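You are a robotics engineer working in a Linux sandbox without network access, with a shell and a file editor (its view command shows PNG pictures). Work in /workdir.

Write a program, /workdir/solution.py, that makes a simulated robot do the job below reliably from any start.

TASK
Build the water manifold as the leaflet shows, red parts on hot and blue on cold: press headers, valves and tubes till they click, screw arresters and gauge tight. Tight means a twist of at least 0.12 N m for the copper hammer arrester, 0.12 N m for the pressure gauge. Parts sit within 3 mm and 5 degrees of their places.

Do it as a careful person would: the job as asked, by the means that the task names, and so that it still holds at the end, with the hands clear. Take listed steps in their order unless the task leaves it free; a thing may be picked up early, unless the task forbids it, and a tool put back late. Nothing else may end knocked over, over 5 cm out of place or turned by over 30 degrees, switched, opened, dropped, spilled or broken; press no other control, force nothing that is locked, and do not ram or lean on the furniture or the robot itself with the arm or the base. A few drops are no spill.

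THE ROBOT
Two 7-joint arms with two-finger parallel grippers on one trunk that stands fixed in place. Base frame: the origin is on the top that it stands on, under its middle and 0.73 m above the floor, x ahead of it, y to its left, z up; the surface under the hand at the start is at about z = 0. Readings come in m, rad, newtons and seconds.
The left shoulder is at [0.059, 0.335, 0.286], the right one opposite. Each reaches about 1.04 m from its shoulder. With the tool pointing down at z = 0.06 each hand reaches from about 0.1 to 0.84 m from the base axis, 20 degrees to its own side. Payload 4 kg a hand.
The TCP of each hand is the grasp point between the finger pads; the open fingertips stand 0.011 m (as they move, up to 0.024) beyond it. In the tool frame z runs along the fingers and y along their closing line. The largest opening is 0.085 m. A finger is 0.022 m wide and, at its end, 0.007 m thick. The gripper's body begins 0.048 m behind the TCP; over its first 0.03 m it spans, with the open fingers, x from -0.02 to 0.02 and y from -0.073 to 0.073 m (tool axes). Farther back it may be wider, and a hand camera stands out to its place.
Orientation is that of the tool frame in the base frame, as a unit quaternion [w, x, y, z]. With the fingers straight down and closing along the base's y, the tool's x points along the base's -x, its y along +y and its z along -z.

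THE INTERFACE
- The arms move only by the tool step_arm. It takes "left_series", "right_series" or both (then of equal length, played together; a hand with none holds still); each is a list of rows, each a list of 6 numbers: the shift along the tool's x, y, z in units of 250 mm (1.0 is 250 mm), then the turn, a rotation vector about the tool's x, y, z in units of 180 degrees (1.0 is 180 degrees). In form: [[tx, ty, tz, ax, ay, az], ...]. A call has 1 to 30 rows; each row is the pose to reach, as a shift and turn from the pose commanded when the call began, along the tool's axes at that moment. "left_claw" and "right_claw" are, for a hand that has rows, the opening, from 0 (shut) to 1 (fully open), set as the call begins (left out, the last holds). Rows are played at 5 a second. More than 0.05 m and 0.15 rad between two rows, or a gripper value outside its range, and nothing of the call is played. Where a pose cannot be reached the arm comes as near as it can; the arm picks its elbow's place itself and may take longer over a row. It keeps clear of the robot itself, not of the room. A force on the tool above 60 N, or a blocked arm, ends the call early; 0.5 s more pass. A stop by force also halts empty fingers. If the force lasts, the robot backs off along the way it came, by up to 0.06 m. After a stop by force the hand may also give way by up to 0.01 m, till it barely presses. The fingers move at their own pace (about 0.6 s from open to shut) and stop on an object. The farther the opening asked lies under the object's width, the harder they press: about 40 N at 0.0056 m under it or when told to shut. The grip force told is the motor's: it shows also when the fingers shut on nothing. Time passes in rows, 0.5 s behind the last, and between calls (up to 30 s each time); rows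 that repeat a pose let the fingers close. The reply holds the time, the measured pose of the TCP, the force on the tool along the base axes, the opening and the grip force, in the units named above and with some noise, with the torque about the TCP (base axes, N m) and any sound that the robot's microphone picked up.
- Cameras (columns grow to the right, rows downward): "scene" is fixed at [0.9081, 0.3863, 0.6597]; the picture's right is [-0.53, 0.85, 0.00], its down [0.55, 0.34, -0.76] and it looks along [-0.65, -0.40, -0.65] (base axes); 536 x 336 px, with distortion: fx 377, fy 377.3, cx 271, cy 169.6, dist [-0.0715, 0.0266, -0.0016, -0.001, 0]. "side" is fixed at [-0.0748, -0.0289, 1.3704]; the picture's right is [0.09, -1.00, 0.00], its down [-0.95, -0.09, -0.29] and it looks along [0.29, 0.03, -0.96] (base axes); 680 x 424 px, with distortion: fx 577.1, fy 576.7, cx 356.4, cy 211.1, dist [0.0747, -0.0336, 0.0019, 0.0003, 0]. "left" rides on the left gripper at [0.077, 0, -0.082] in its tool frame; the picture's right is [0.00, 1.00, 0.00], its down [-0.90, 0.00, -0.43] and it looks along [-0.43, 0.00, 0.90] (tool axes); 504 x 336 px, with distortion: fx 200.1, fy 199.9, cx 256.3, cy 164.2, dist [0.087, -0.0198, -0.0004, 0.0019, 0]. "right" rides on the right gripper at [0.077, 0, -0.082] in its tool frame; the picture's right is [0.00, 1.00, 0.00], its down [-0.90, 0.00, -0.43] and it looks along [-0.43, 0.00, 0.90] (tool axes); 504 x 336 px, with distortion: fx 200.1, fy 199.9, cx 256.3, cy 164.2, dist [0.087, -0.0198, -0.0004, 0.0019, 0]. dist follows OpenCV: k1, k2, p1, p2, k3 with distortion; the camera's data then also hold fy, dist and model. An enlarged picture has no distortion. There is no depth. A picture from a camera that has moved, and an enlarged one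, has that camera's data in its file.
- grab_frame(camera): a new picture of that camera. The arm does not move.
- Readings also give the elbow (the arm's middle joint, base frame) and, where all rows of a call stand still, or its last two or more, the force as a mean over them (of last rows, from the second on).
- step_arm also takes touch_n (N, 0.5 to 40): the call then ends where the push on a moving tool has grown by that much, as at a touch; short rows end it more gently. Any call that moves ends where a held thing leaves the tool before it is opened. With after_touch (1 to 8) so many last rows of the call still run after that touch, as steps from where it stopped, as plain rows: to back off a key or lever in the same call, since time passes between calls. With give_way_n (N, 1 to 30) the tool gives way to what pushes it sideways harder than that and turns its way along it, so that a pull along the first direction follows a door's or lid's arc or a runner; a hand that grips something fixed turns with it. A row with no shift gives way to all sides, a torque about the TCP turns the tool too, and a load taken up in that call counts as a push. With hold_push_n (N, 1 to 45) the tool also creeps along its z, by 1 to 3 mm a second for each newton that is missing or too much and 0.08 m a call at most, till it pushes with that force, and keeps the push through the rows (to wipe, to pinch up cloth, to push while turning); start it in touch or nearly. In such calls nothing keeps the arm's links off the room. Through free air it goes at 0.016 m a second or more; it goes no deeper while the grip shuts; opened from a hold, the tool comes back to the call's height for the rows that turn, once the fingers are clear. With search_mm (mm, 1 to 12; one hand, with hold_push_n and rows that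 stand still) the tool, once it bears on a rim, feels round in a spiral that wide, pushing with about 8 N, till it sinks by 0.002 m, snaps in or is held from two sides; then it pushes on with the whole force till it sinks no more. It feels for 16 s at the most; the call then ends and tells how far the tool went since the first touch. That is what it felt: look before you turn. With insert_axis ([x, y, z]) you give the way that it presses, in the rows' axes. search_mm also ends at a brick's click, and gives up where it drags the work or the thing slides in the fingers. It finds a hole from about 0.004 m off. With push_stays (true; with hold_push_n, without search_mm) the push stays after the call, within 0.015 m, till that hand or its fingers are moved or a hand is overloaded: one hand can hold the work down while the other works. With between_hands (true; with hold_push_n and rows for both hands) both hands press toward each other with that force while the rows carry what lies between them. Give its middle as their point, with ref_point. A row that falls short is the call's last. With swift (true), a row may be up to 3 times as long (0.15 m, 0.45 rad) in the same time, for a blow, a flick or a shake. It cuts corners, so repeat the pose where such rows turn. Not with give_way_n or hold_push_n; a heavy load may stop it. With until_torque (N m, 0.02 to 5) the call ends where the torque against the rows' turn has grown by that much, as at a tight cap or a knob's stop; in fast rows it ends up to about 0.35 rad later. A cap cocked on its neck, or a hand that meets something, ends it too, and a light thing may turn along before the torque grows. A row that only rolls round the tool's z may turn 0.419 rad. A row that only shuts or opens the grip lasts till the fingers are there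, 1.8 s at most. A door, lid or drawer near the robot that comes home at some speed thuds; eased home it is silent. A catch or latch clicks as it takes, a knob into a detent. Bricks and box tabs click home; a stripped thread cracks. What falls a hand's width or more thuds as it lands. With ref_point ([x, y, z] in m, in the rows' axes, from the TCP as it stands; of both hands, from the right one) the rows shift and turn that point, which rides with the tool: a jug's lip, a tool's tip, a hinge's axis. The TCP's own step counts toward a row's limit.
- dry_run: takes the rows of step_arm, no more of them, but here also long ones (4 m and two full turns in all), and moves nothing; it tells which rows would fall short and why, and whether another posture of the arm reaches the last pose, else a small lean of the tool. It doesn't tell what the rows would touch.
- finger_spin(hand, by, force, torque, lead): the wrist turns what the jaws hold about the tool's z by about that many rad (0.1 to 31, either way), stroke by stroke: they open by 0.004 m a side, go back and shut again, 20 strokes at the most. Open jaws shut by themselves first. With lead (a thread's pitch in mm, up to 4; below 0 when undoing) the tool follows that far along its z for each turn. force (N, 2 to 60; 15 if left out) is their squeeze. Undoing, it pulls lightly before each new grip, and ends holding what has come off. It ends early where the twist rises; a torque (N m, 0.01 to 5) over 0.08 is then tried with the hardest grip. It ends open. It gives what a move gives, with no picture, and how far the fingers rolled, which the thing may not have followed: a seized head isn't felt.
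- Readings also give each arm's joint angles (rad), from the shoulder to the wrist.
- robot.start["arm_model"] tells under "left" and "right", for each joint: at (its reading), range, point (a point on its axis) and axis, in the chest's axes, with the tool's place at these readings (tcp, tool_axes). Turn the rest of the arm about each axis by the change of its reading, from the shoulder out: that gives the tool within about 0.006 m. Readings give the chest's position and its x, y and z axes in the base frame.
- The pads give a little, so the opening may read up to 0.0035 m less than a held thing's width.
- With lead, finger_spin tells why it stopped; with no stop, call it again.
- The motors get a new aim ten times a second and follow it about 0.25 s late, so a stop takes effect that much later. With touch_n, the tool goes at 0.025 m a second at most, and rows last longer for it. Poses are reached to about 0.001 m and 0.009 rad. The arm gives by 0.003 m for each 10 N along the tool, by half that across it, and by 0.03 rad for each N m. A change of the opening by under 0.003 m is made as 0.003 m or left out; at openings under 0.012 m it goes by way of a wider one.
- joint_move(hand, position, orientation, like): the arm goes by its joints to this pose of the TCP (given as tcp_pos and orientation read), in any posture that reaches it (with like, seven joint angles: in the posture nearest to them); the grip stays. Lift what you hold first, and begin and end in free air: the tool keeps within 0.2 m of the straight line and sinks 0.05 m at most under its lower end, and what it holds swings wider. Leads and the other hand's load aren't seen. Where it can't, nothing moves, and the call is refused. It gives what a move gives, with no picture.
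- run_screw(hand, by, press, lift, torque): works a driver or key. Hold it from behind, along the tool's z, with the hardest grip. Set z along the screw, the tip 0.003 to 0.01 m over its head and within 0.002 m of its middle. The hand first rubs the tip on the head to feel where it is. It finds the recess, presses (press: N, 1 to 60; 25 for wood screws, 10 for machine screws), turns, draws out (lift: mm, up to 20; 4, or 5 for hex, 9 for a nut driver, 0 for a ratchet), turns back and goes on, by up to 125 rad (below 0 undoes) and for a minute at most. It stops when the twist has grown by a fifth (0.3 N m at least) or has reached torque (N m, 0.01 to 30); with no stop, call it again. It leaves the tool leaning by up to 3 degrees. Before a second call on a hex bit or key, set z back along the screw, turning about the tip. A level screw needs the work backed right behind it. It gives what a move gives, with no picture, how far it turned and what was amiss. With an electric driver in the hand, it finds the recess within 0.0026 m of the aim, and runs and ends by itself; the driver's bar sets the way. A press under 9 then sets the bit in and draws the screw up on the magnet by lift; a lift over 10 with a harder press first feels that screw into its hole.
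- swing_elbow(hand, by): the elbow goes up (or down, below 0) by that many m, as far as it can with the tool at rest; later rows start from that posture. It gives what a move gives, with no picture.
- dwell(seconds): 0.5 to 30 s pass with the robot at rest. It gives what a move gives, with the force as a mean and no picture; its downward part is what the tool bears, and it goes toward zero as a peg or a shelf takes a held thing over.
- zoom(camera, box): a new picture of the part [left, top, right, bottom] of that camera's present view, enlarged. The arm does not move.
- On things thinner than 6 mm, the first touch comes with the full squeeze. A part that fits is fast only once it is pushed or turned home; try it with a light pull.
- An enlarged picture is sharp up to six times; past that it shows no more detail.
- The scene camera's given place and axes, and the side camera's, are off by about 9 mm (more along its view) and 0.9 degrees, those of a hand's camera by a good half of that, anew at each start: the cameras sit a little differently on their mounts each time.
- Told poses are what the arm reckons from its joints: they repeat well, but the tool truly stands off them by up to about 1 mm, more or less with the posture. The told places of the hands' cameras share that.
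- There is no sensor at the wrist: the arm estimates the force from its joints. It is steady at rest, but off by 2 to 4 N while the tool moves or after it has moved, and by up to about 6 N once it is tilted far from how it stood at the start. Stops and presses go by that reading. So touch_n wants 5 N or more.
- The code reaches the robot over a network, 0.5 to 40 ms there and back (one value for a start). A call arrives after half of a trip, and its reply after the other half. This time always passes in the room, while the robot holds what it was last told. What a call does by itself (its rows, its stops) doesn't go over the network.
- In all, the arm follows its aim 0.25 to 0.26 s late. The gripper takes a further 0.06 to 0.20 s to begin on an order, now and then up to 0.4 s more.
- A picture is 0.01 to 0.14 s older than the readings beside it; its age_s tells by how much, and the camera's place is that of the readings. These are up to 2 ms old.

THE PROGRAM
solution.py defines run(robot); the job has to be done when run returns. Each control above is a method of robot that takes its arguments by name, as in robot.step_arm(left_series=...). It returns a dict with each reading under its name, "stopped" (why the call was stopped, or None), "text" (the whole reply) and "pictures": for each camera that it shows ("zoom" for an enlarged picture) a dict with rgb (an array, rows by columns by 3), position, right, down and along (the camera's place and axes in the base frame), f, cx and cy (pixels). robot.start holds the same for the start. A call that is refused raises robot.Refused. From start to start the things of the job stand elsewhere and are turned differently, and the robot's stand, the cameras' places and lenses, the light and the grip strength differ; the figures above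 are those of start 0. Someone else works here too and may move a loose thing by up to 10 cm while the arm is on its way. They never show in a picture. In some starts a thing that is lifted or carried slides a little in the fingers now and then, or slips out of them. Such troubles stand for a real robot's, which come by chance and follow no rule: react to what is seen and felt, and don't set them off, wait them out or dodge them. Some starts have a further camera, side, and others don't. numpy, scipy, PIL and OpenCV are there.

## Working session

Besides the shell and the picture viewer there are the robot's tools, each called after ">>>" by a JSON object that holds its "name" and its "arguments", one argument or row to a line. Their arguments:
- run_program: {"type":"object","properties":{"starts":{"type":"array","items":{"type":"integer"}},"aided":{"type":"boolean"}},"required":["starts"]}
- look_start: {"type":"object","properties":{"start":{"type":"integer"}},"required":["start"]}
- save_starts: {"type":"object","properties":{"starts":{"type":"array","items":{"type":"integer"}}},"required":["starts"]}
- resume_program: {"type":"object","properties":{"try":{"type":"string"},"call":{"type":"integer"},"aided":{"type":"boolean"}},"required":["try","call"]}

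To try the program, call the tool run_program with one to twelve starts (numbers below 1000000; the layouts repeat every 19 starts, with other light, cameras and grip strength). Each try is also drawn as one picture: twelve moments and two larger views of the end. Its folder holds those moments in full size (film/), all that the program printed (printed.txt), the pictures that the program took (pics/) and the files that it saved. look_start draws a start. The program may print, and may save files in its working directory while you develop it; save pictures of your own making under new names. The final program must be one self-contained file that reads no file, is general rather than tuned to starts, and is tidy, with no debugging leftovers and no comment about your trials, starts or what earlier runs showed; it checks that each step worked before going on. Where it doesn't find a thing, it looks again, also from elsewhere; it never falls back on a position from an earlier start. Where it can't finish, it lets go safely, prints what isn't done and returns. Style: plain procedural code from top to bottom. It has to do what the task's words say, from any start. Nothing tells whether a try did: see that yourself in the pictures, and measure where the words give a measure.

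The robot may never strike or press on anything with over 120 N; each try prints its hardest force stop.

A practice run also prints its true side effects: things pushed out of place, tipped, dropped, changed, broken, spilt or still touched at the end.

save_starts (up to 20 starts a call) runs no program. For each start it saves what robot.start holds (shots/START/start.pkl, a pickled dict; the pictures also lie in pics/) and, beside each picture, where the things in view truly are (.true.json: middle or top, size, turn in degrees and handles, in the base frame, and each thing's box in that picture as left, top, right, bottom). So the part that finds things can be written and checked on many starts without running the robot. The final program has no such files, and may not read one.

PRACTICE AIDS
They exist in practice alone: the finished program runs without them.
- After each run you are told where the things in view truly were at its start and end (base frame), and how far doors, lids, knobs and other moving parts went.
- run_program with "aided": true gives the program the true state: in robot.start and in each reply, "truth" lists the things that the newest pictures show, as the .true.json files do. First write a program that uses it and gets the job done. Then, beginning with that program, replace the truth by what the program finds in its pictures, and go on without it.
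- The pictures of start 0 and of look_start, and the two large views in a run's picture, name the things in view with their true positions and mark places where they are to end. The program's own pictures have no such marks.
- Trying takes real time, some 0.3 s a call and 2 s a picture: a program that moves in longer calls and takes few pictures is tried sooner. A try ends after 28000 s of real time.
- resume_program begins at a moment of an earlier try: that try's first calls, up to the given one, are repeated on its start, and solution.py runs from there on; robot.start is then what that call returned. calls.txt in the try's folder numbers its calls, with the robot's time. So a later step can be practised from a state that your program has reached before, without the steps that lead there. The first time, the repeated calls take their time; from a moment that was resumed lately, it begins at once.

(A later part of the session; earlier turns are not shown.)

```bash
cd /workdir; ls runs; cat runs/*_start0/printed.txt >/dev/null; d=$(ls -d runs/*_start0 | tail -1); cut -c1-200 $d/printed.txt; grep -h -E "heard|REAL" runs/*_start19/printed.txt runs/*_start38/printed.txt | cut -c1-140
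```

```text
002_start0
003_start0
004_start0
005_start0
007_start0
008_start0
008_start19
008_start38
REAL jm 1.6 sim 2.5
grip t 18.5 [464.5  -5.9 150.2] F [0.4, 0.6, -0.8] M [0.09, 0.13, -0.19] w 0.0395 0.0  
mv t 20.0 [463.5  -6.1  37.5] F [0.9, 2.8, 1.4] M [-0.4, 0.14, -0.11] w 0.0395 0.1  
grip t 21.6 [463.5  -6.1  37.7] F [0.3, 2.2, 3.0] M [-0.27, 0.11, -0.14] w 0.0301 39.5  
mv t 23.1 [463.9  -6.7 140.6] F [-0.4, 1.7, -1.8] M [-0.28, 0.06, -0.07] w 0.0301 39.9  
mv t 24.9 [328.   27.9 140.4] F [0.3, 2.1, -1.6] M [-0.29, 0.06, -0.19] w 0.0301 39.9  
mv t 26.2 [328.5  26.8  73.7] F [0.0, 1.9, 0.0] M [-0.28, 0.1, -0.11] w 0.0301 40.1  
touch t 27.8 [328.4  27.3  63.8] F [-1.5, 2.5, -2.7] M [-0.35, -0.12, -0.23] w 0.0301 40.0 stopped in row 5 (right hand): the force on the tool changed by as muc 
push20 t 29.5 [327.8  26.8  56.6] F [-6.5, -4.1, 17.1] M [0.06, -0.13, 0.07] w 0.0301 40.5  
push30 t 31.2 [327.8  26.9  56.4] F [-6.9, -7.6, 27.1] M [0.08, 0.36, -0.11] w 0.0301 40.0  
push38 t 33.0 [327.5  26.5  55.4] F [-9.1, -10.3, 36.3] M [0.07, 0.4, -0.24] w 0.0301 39.5  ['heard: snap']
grip t 34.9 [327.4  26.4  55.4] F [-1.2, 0.7, 0.0] M [-0.04, -0.12, -0.18] w 0.0403 0.0  
mv t 36.5 [329.   28.3 132.7] F [-0.7, 1.5, 1.2] M [-0.16, -0.18, -0.1] w 0.0403 0.1  
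   TRUTH cold water header [0.328, 0.027, 0.044] -90.0 0 [0.018, 0.069]
REAL cold 33.2 sim 36.5
grip t 39.2 [402.5  27.7 150.1] F [0.3, 1.7, -0.4] M [-0.25, 0.08, -0.16] w 0.0403 0.0  
mv t 40.8 [402.7  27.9  37.1] F [0.0, 2.7, 0.1] M [-0.25, 0.09, -0.04] w 0.0403 0.1  
grip t 42.3 [402.7  28.   37.5] F [1.5, 3.0, -0.4] M [-0.36, 0.29, -0.15] w 0.0301 40.1  
mv t 43.9 [403.2  28.2 140.1] F [0.9, 1.0, -1.5] M [-0.06, 0.2, -0.02] w 0.0301 40.0  
mv t 45.8 [241.2  26.5 140.2] F [-1.6, 4.0, -1.1] M [-0.5, -0.2, -0.04] w 0.0301 40.2  
mv t 47.1 [242.1  26.3  74.3] F [-1.3, 1.1, -0.9] M [-0.09, -0.23, -0.09] w 0.0301 39.4  
touch t 49.1 [241.9  26.5  56.8] F [-3.1, -0.6, 1.3] M [-0.07, 0.18, -0.06] w 0.0301 39.3 stopped in row 7 (right hand): the force on the tool changed by as muc 
push20 t 50.9 [241.4  26.2  55.9] F [-4.0, -4.2, 17.1] M [-0.13, 0.4, -0.03] w 0.0301 39.7  ['heard: snap']
grip t 53.4 [241.4  26.2  55.9] F [1.3, 1.4, -0.1] M [-0.04, 0.18, 0.05] w 0.0403 0.0  
mv t 55.0 [242.7  27.7 142. ] F [1.7, 1.5, 1.6] M [-0.08, 0.22, 0.0] w 0.0403 0.1  
   TRUTH hot water header [0.242, 0.027, 0.044] -90.0 0 [0.018, 0.069]
REAL hot 50.3 sim 55.0
grip t 68.8 [383.2 247.8 155.3] F [-0.5, -0.5, -1.4] M [0.04, 0.01, 0.21] w 0.0504 0.0  
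mv t 70.2 [350.1 259.4  77.1] F [-0.3, 0.0, -1.3] M [-0.07, -0.05, 0.23] w 0.0504 0.0  
mv t 73.2 [351.2 259.1  26.5] F [-1.2, -1.1, -2.0] M [0.05, 0.13, 0.27] w 0.0504 0.1  
grip t 74.7 [351.2 259.   26.6] F [-1.2, -1.0, -1.9] M [0.02, 0.11, 0.29] w 0.0381 39.7  
   TRUTH red handled valve [0.341, 0.262, 0.011] 71.0 90 [-0.007, 0.028]
mv t 76.3 [350.9 259.6 147.1] F [0.0, -0.4, -2.0] M [-0.17, 0.09, 0.01] w 0.0381 39.9  
   TRUTH red handled valve [0.341, 0.263, 0.131] 71.0 90 [0.113, 0.148]
REAL pick 67.7 sim 76.3
no ik [0.4002 0.0098 0.1597]
mv t 79.5 [390.7  54.9  75.3] F [0.3, -0.8, 0.7] M [0.31, -0.11, -0.01] w 0.0381 39.8  ['left hand out of reach, approached as far as the arm can: row 10 (row 10: joint 4 at its end (1 is at the shoul
   TRUTH red handled valve [0.399, 0.045, 0.061] 121.0 17 [0.026, 0.095]
mv t 81.5 [394.1  45.2  68.1] F [0.4, 0.4, 0.6] M [0.2, 0.05, 0.02] w 0.0381 39.2  ['left hand out of reach, approached as far as the arm can: row 4 (row 4: joint 4 at its end (1 is at the shoulder); 
   TRUTH red handled valve [0.403, 0.035, 0.054] 121.0 14 [0.02, 0.088]
grip t 83.3 [394.1  45.1  68. ] F [0.4, 0.4, 1.3] M [0.17, 0.04, 0.05] w 0.0553 0.0  
mv t 84.0 [395.2  43.1  72.3] F [0.6, 0.1, 1.2] M [-0.1, 0.04, -0.28] w 0.0553 0.0  ['left hand out of reach, approached as far as the arm can: row 1 (row 1: joint 4 at its end (1 is at the shoulder);
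   TRUTH red handled valve [0.396, 0.038, 0.03] 119.0 0 [0.0, 0.06]
REAL stand 78.2 sim 84.0
yaw 119.0
mv t 89.8 [342.7 -80.5  45.3] F [2.0, 1.2, 3.4] M [-0.12, 0.12, -0.18] w 0.064 1.1 stopped in row 4 (left hand): the force on the tool changed by as much 
grip t 95.9 [341.  -80.2  46.1] F [-1.3, 1.4, 6.2] M [0.06, 0.2, -0.01] w 0.0353 20.3  
mv t 98.2 [397.5  37.3 157.9] F [-0.3, -0.9, -0.7] M [0.14, -0.33, 0.12] w 0.0374 13.2  
   TRUTH red handled valve [0.409, -0.009, 0.011] -20.0 90 [-0.007, 0.028]
mv t 103.4 [235.9 109.9 132.3] F [-0.5, -0.2, 1.1] M [0.11, -0.21, 0.15] w 0.0374 12.7  
   TRUTH red handled valve [0.127, 0.04, 0.011] 13.0 90 [-0.007, 0.028]
touch t 105.8 [235.5 109.5 103.1] F [0.5, -0.4, 0.7] M [0.08, 0.0, 0.24] w 0.0374 12.8  
   TRUTH red handled valve [0.127, 0.04, 0.011] 13.0 90 [-0.007, 0.028]
push10 t 107.6 [237.7 109.1  87.4] F [3.8, 0.8, 7.0] M [0.12, -0.16, 0.32] w 0.0381 11.1  
push20 t 109.3 [239.7 108.8  78.7] F [6.4, 0.7, 11.5] M [0.29, -0.25, 0.22] w 0.0403 5.9  
push30 t 111.1 [235.1 108.7  56.7] F [-3.7, -1.3, 10.8] M [0.23, -0.28, 0.3] w 0.0683 0.1  
push38 t 112.8 [232.5 109.2  45.7] F [-12.4, 0.9, 36.7] M [0.27, -0.75, 0.29] w 0.0738 5.7  
push45 t 114.1 [234.2 108.8  52.1] F [2.7, 2.5, 21.7] M [0.03, -0.01, 0.08] w 0.042 12.0 stopped in row 4 (left hand): the held thing left the tool; the comman 
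   TRUTH red handled valve [0.127, 0.04, 0.011] 13.0 90 [-0.007, 0.028]
 t 115.1 [235.3 108.6  53.1] F [5.4, 3.0, 21.3] M [0.14, 0.21, -0.05] w 0.0364 16.9  
grip t 122.0 [233.6 109.2  54.6] F [-0.8, 1.0, 5.2] M [-0.02, -0.15, 0.1] w 0.0553 1.0  
mv t 124.3 [233.7 109.1 170.1] F [0.1, -1.2, -0.4] M [0.15, -0.05, 0.17] w 0.05 0.0  
   TRUTH red handled valve [0.127, 0.04, 0.011] 13.0 90 [-0.007, 0.028]
REAL valve 118.1 sim 124.3
grip t 128.9 [360.1 341.9 200.3] F [0.5, 0.0, 0.3] M [-0.07, -0.21, 0.21] w 0.0301 0.1  
mv t 130.5 [359.9 342.3 100.4] F [-0.1, -1.1, 0.9] M [0.06, -0.1, 0.1] w 0.0301 0.0  
grip t 132.0 [360.1 342.  100.5] F [-0.1, -1.2, 1.3] M [0.14, -0.07, 0.16] w 0.0157 39.7  
mv t 135.7 [359.8 342.  249.7] F [0.2, -0.9, -0.6] M [0.16, -0.28, -0.12] w 0.0157 39.9  
   TRUTH red tube [0.359, 0.342, 0.2] -90.0 0 [0.155, 0.245]
mv t 140.5 [242.1 109.8 215.1] F [0.0, -0.4, 1.4] M [0.03, -0.24, 0.14] w 0.0157 39.5  
touch t 143.7 [242.1 109.4 170.6] F [-0.2, -0.9, 0.7] M [0.12, -0.2, 0.07] w 0.0157 40.1  
   TRUTH red tube [0.242, 0.11, 0.121] -90.0 0 [0.076, 0.166]
push10 t 145.5 [242.3 109.4 163.5] F [-1.3, 0.6, 8.8] M [0.19, 0.02, 0.27] w 0.0157 39.8  
push20 t 147.2 [242.5 109.1 163.5] F [-0.6, 2.7, 21.3] M [0.34, 0.2, 0.2] w 0.0157 39.4  
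push30 t 149.0 [243.2 108.6 163.7] F [-1.8, 3.6, 31.5] M [0.39, 0.14, 0.26] w 0.0157 40.6  
push38 t 150.7 [243.9 108.  159.7] F [-1.2, 3.6, 35.8] M [0.27, -0.06, 0.11] w 0.0157 40.1  
push45 t 152.4 [243.4 107.6 151.5] F [-2.2, 4.3, 42.1] M [0.36, -0.22, 0.12] w 0.0157 40.3  
grip t 154.5 [243.3 107.6 151.5] F [-0.1, -0.3, 0.5] M [-0.03, -0.15, 0.19] w 0.0301 0.1  
mv t 156.0 [240.5 111.4 233.4] F [0.1, -0.4, -0.3] M [0.22, -0.1, 0.04] w 0.0301 0.1  
   TRUTH red tube [0.242, 0.108, 0.114] -78.0 0 [0.069, 0.159]
REAL tube 151.3 sim 156.0
left (array([0.0598, 0.3285, 1.3306]), array([[-1.    ,  0.    , -0.0002],
       [-0.    , -1.    ,  0.    ],
       [-0.0002,  0.    ,  1.    ]]), array([[0.06  , 0.33  , 0.1577],
       [0.06  , 0.3354, 0.286 ],
       [0.06  , 0.3417, 0.4964],
       [0.0599, 0.3353, 0.7068],
       [0.0599, 0.329 , 0.9152],
       [0.0599, 0.3288, 1.0211],
       [0.0598, 0.3286, 1.1886]]), array([[ 0.    ,  0.    , -1.    ],
       [ 0.    ,  1.    ,  0.    ],
       [-0.    ,  0.    ,  1.    ],
       [ 0.    ,  1.    , -0.    ],
       [-0.0001, -0.0001,  1.    ],
       [-0.    ,  1.    ,  0.    ],
       [-0.0002,  0.    ,  1.    ]]))
right (array([ 0.0598, -0.3287,  1.3307]), array([[-1.    , -0.0001, -0.0001],
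       [ 0.0001, -1.    , -0.    ],
       [-0.0001, -0.    ,  1.    ]]), array([[ 0.06  , -0.33  ,  0.1577],
       [ 0.06  , -0.3354,  0.286 ],
       [ 0.06  , -0.3417,  0.4965],
       [ 0.0599, -0.3354,  0.7068],
       [ 0.06  , -0.329 ,  0.9153],
       [ 0.0599, -0.3288,  1.0212],
       [ 0.0599, -0.3287,  1.1887]]), array([[ 0.    ,  0.    ,  1.    ],
       [ 0.    ,  1.    ,  0.    ],
       [ 0.    , -0.    , -1.    ],
       [ 0.0001,  1.    , -0.    ],
       [ 0.    , -0.    , -1.    ],
       [ 0.0001,  1.    , -0.0001],
       [ 0.0001,  0.    , -1.    ]]))
REAL jm 1.4 sim 2.2
push30 t 31.0 [327.9  26.6  56.5] F [-3.3, -8.8, 28.4] M [-0.3, 0.44, 0.16] w 0.0299 40.7  ['heard: snap']
REAL cold 31.1 sim 34.8
push20 t 49.2 [242.1  26.1  55.8] F [-0.8, -5.6, 18.7] M [-0.4, 0.23, 0.38] w 0.0299 40.0  ['heard: snap']
REAL hot 47.8 sim 53.4
REAL pick 65.0 sim 74.4
REAL stand 75.3 sim 82.1
REAL valve 115.7 sim 120.9
REAL tube 148.0 sim 151.7
REAL jm 1.5 sim 2.1
REAL cold 31.5 sim 38.5
REAL hot 54.8 sim 62.0
REAL pick 72.7 sim 83.7
REAL stand 81.7 sim 91.2
REAL valve 124.3 sim 128.5
REAL tube 160.6 sim 160.5
```

```bash
cd /workdir; ls; wc -l src/* exp/* *.py; cat src/x0.py src/x1.py src/x2.py
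```

```text
ba.py
exp
geo.py
pics
runs
shots
solution.py
src
start0
tile.py
tmp
truths.py
   67 src/x0.py
   43 src/x1.py
   16 src/x2.py
   23 exp/e1.py
   17 exp/e2.py
   22 exp/e3.py
   25 exp/e4.py
   42 exp/e5.py
   53 ba.py
   62 geo.py
  168 solution.py
   15 tile.py
   12 truths.py
  565 total
import numpy as np, pickle, cv2, time
from scipy.spatial.transform import Rotation as Rot
np.set_printoptions(precision=4,suppress=True,linewidth=200)
VERB=False
class G: pass
S=G()
def note(r):
    for k,v in r.items():
        if k not in('pictures',): S.r[k]=v
    return r
def begin(robot):
    S.robot=robot; S.r={}; note(robot.start); S.log=[]
def pose(h):
    q=S.r[h+'_orientation']
    return np.array(S.r[h+'_tcp_pos']), Rot.from_quat([q[1],q[2],q[3],q[0]]).as_matrix()
def quat(R):
    q=Rot.from_matrix(R).as_quat(); return [float(q[3]),float(q[0]),float(q[1]),float(q[2])]
def Rz(a): return Rot.from_rotvec([0,0,a]).as_matrix()
def Ry(a): return Rot.from_rotvec([0,a,0]).as_matrix()
def Rx(a): return Rot.from_rotvec([a,0,0]).as_matrix()
DOWN=np.diag([-1.,1,-1])
def rows_to(h,p,R,step=0.045,astep=0.14,hold=0):
    p0,R0=pose(h)
    d=R0.T@(np.array(p)-p0); w=Rot.from_matrix(R0.T@R).as_rotvec()
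    n=int(max(1,np.ceil(np.linalg.norm(d)/step),np.ceil(np.linalg.norm(w)/astep)))
    rows=[list(map(float,np.r_[d*k/n/0.25,w*k/n/np.pi])) for k in range(1,n+1)]
    return rows+[rows[-1]]*hold
def step(h,rows,claw=None,**kw):
    a={h+'_series':rows}
    if claw is not None: a[h+'_claw']=float(claw)
    r=note(S.robot.step_arm(**a,**kw))
    return r
def move(h,p,R=None,claw=None,step_=0.045,hold=0,**kw):
    if R is None: R=pose(h)[1]
    r=step(h,rows_to(h,p,R,step_,hold=hold),claw,**kw)
    p1,R1=pose(h)
    print('move',h,np.array(p),'err',(p1-p)*1000,np.degrees(Rot.from_matrix(R1@R.T).as_rotvec()),'F',r.get(h+'_contact_force'),'w',r.get(h+'_gripper_width'),r['stopped'],'t',r['clock'],list(r['pictures']))
    return r
def jmove(h,p,R,like=None):
    kw={} if like is None else dict(like=list(map(float,like)))
    r=note(S.robot.joint_move(hand=h,position=list(map(float,p)),orientation=quat(R),**kw))
    p1,R1=pose(h)
    if VERB: print('jmove',h,np.array(p),'err',(p1-p)*1000,np.degrees(Rot.from_matrix(R1@R.T).as_rotvec()),r[h+'_joint angles'],r['stopped'],'t',r['clock'])
    return r
CAMP=np.array([0.077,0,-0.082]); a_=np.arctan2(0.4305,0.9026)
CAMR=np.array([[0,1,0],[-np.cos(a_),0,-np.sin(a_)],[-np.sin(a_),0,np.cos(a_)]]).T
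def zoom_at(h,P,half,tag=''):
    p,R=pose(h); c=p+R@CAMP; v=(R@CAMR).T@(np.array(P)-c)
    x,y=v[:2]/v[2]; r2=x*x+y*y; k=1+0.087*r2-0.0198*r2*r2
    u=256.3+200.1*x*k; w=164.2+199.9*y*k
    hh=half/v[2]*200
    box=[int(round(u-1.5*hh)),int(round(w-hh)),int(round(u+1.5*hh)),int(round(w+hh))]
    box=[max(box[0],0),max(box[1],0),min(box[2],504),min(box[3],336)]
    r=S.robot.zoom(camera=h,box=box)
    pic=r['pictures']['zoom']; keep(pic,h,tag,box)
    return pic
def keep(pic,h,tag,box=None):
    S.log.append(dict(pic=pic,hand=h,pose=pose(h) if h in('left','right') else None,tag=tag,box=box,q=S.r.get(h+'_joint angles'),w=S.r.get(h+'_gripper_width')))
def frame(h,tag=''):
    r=S.robot.grab_frame(camera=h); pic=r['pictures'][h]; keep(pic,h,tag); return pic
def dump():
    pickle.dump(S.log,open('log.pkl','wb'))
def look_from(h,P,dist,yaw,pitch,joint=False):
    "camera at dist from P; tool yaw; pitch = tilt of optical axis from vertical"
    R=Rz(yaw)@Ry(-(pitch-a_))@DOWN
    c=np.array(P)-dist*(R@CAMR)[:,2]
    return (jmove if joint else move)(h,c-R@CAMP,R)
def fk(h,q):
    m=S.robot.start['arm_model'][h] if not hasattr(S,'model') else S.model[h]
    R=np.eye(3); t=np.array([0,0,0.286]); pts=[];ax=[]
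    for i in range(7):
        a=np.array(m['axis'][i]); a=a/np.linalg.norm(a); p=np.array(m['point'][i])
        pts.append(R@p+t); ax.append(R@a)
        Ri=Rot.from_rotvec(a*(q[i]-m['at'][i])).as_matrix()
        t=R@(p-Ri@p)+t; R=R@Ri
    return R@np.array(m['tcp'])+t, R@np.array(m['tool_axes']).T, np.array(pts), np.array(ax)
LIM=np.array([[-3.05,3.05],[-2.19,2.19],[-3.05,3.05],[0.04,2.52],[-3.05,3.05],[-2.04,2.04],[-3.05,3.05]])
def ik1(h,p,R,q,n=60):
    q=np.array(q,float)
    for _ in range(n):
        p0,R0,pts,ax=fk(h,q)
        e=np.r_[p-p0,0.3*Rot.from_matrix(R@R0.T).as_rotvec()]
        if np.linalg.norm(e)<1e-4: return q
        J=np.vstack([np.cross(ax,p0-pts).T,0.3*ax.T])
        dq=J.T@np.linalg.solve(J@J.T+1e-4*np.eye(6),e)
        q=np.clip(q+dq*min(1,0.4/np.abs(dq).max()),LIM[:,0],LIM[:,1])
    return None
def ik(h,p,R):
    p=np.array(p); best=None
    w=p-R[:,2]*0.31; sg=1 if h=='left' else -1
    az=np.arctan2(w[1]-0.33*sg,w[0]-0.06)
    for q7 in (-2,0,2):
      for q3 in (0,-0.6,0.6):
        q=ik1(h,p,R,[-sg*az,0.4,q3,1.7,0,1.0,q7])
        if q is not None:
            c=q[2]**2+0.3*q[4]**2+0.05*q[6]**2+(3 if abs(q[6])>2.9 else 0)
            if best is None or c<best[0]: best=(c,q)
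    return None if best is None else best[1]
def goto(h,p,R):
    q=ik(h,p,R)
    if q is None: print('no ik',p); return None
    try: r=jmove(h,p,R,q)
    except S.robot.Refused as e: print('refused',e); return None
    p1,R1,_,_=fk(h,r[h+'_joint angles'])
    if VERB: print('   like',q,'fk err',(p1-pose(h)[0])*1000, np.degrees(Rot.from_matrix(R1@pose(h)[1].T).as_rotvec()))
    return r
def view(h,P,dist,yaw,pitch,joint=True):
    R=Rz(np.radians(yaw))@Ry(-(np.radians(pitch)-a_))@DOWN
    c=np.array(P)-dist*(R@CAMR)[:,2]
    return (goto if joint else move)(h,c-R@CAMP,R)
def tip(w): return (-32.4+np.sqrt(57.15**2-(w*500-4.7)**2))/1000
def short(r,h,tag=''):
    extra=[l for l in r['text'].split('\n') if not l.startswith(('left_','right_','chest','clock','left joints','right joints','stops so far','stopped'))]
    print(tag,'t',r['clock'],np.array(r[h+'_tcp_pos'])*1000,'F',r[h+'_contact_force'],'M',r[h+'_moment'],'w',r[h+'_gripper_width'],r[h+'_finger_force'],(r['stopped'] or '')[:70],extra or '')
    return r
def mv(h,p,R=None,claw=None,st=0.03,hold=1,tag='mv',**kw):
    if R is None: R=pose(h)[1]
    return short(step(h,rows_to(h,p,R,st,hold=hold),claw,**kw),h,tag)
def grip(h,w,n=4): return short(step(h,[[0]*6]*n,w/0.085),h,'grip')
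def tru(name,near=None):
    T=S.robot.grab_frame(camera='side').get('truth',[])
    T=[t for t in T if name in t['name']]
    if near is not None: T=sorted(T,key=lambda t:np.linalg.norm(np.array(t['centre'])-near))[:1]
    for t in T: print('   TRUTH',t['name'],t['centre'],t['yaw'],t['tilt'],t['foot_top_z'])
    return T
def rad(d): return np.radians(d)
```

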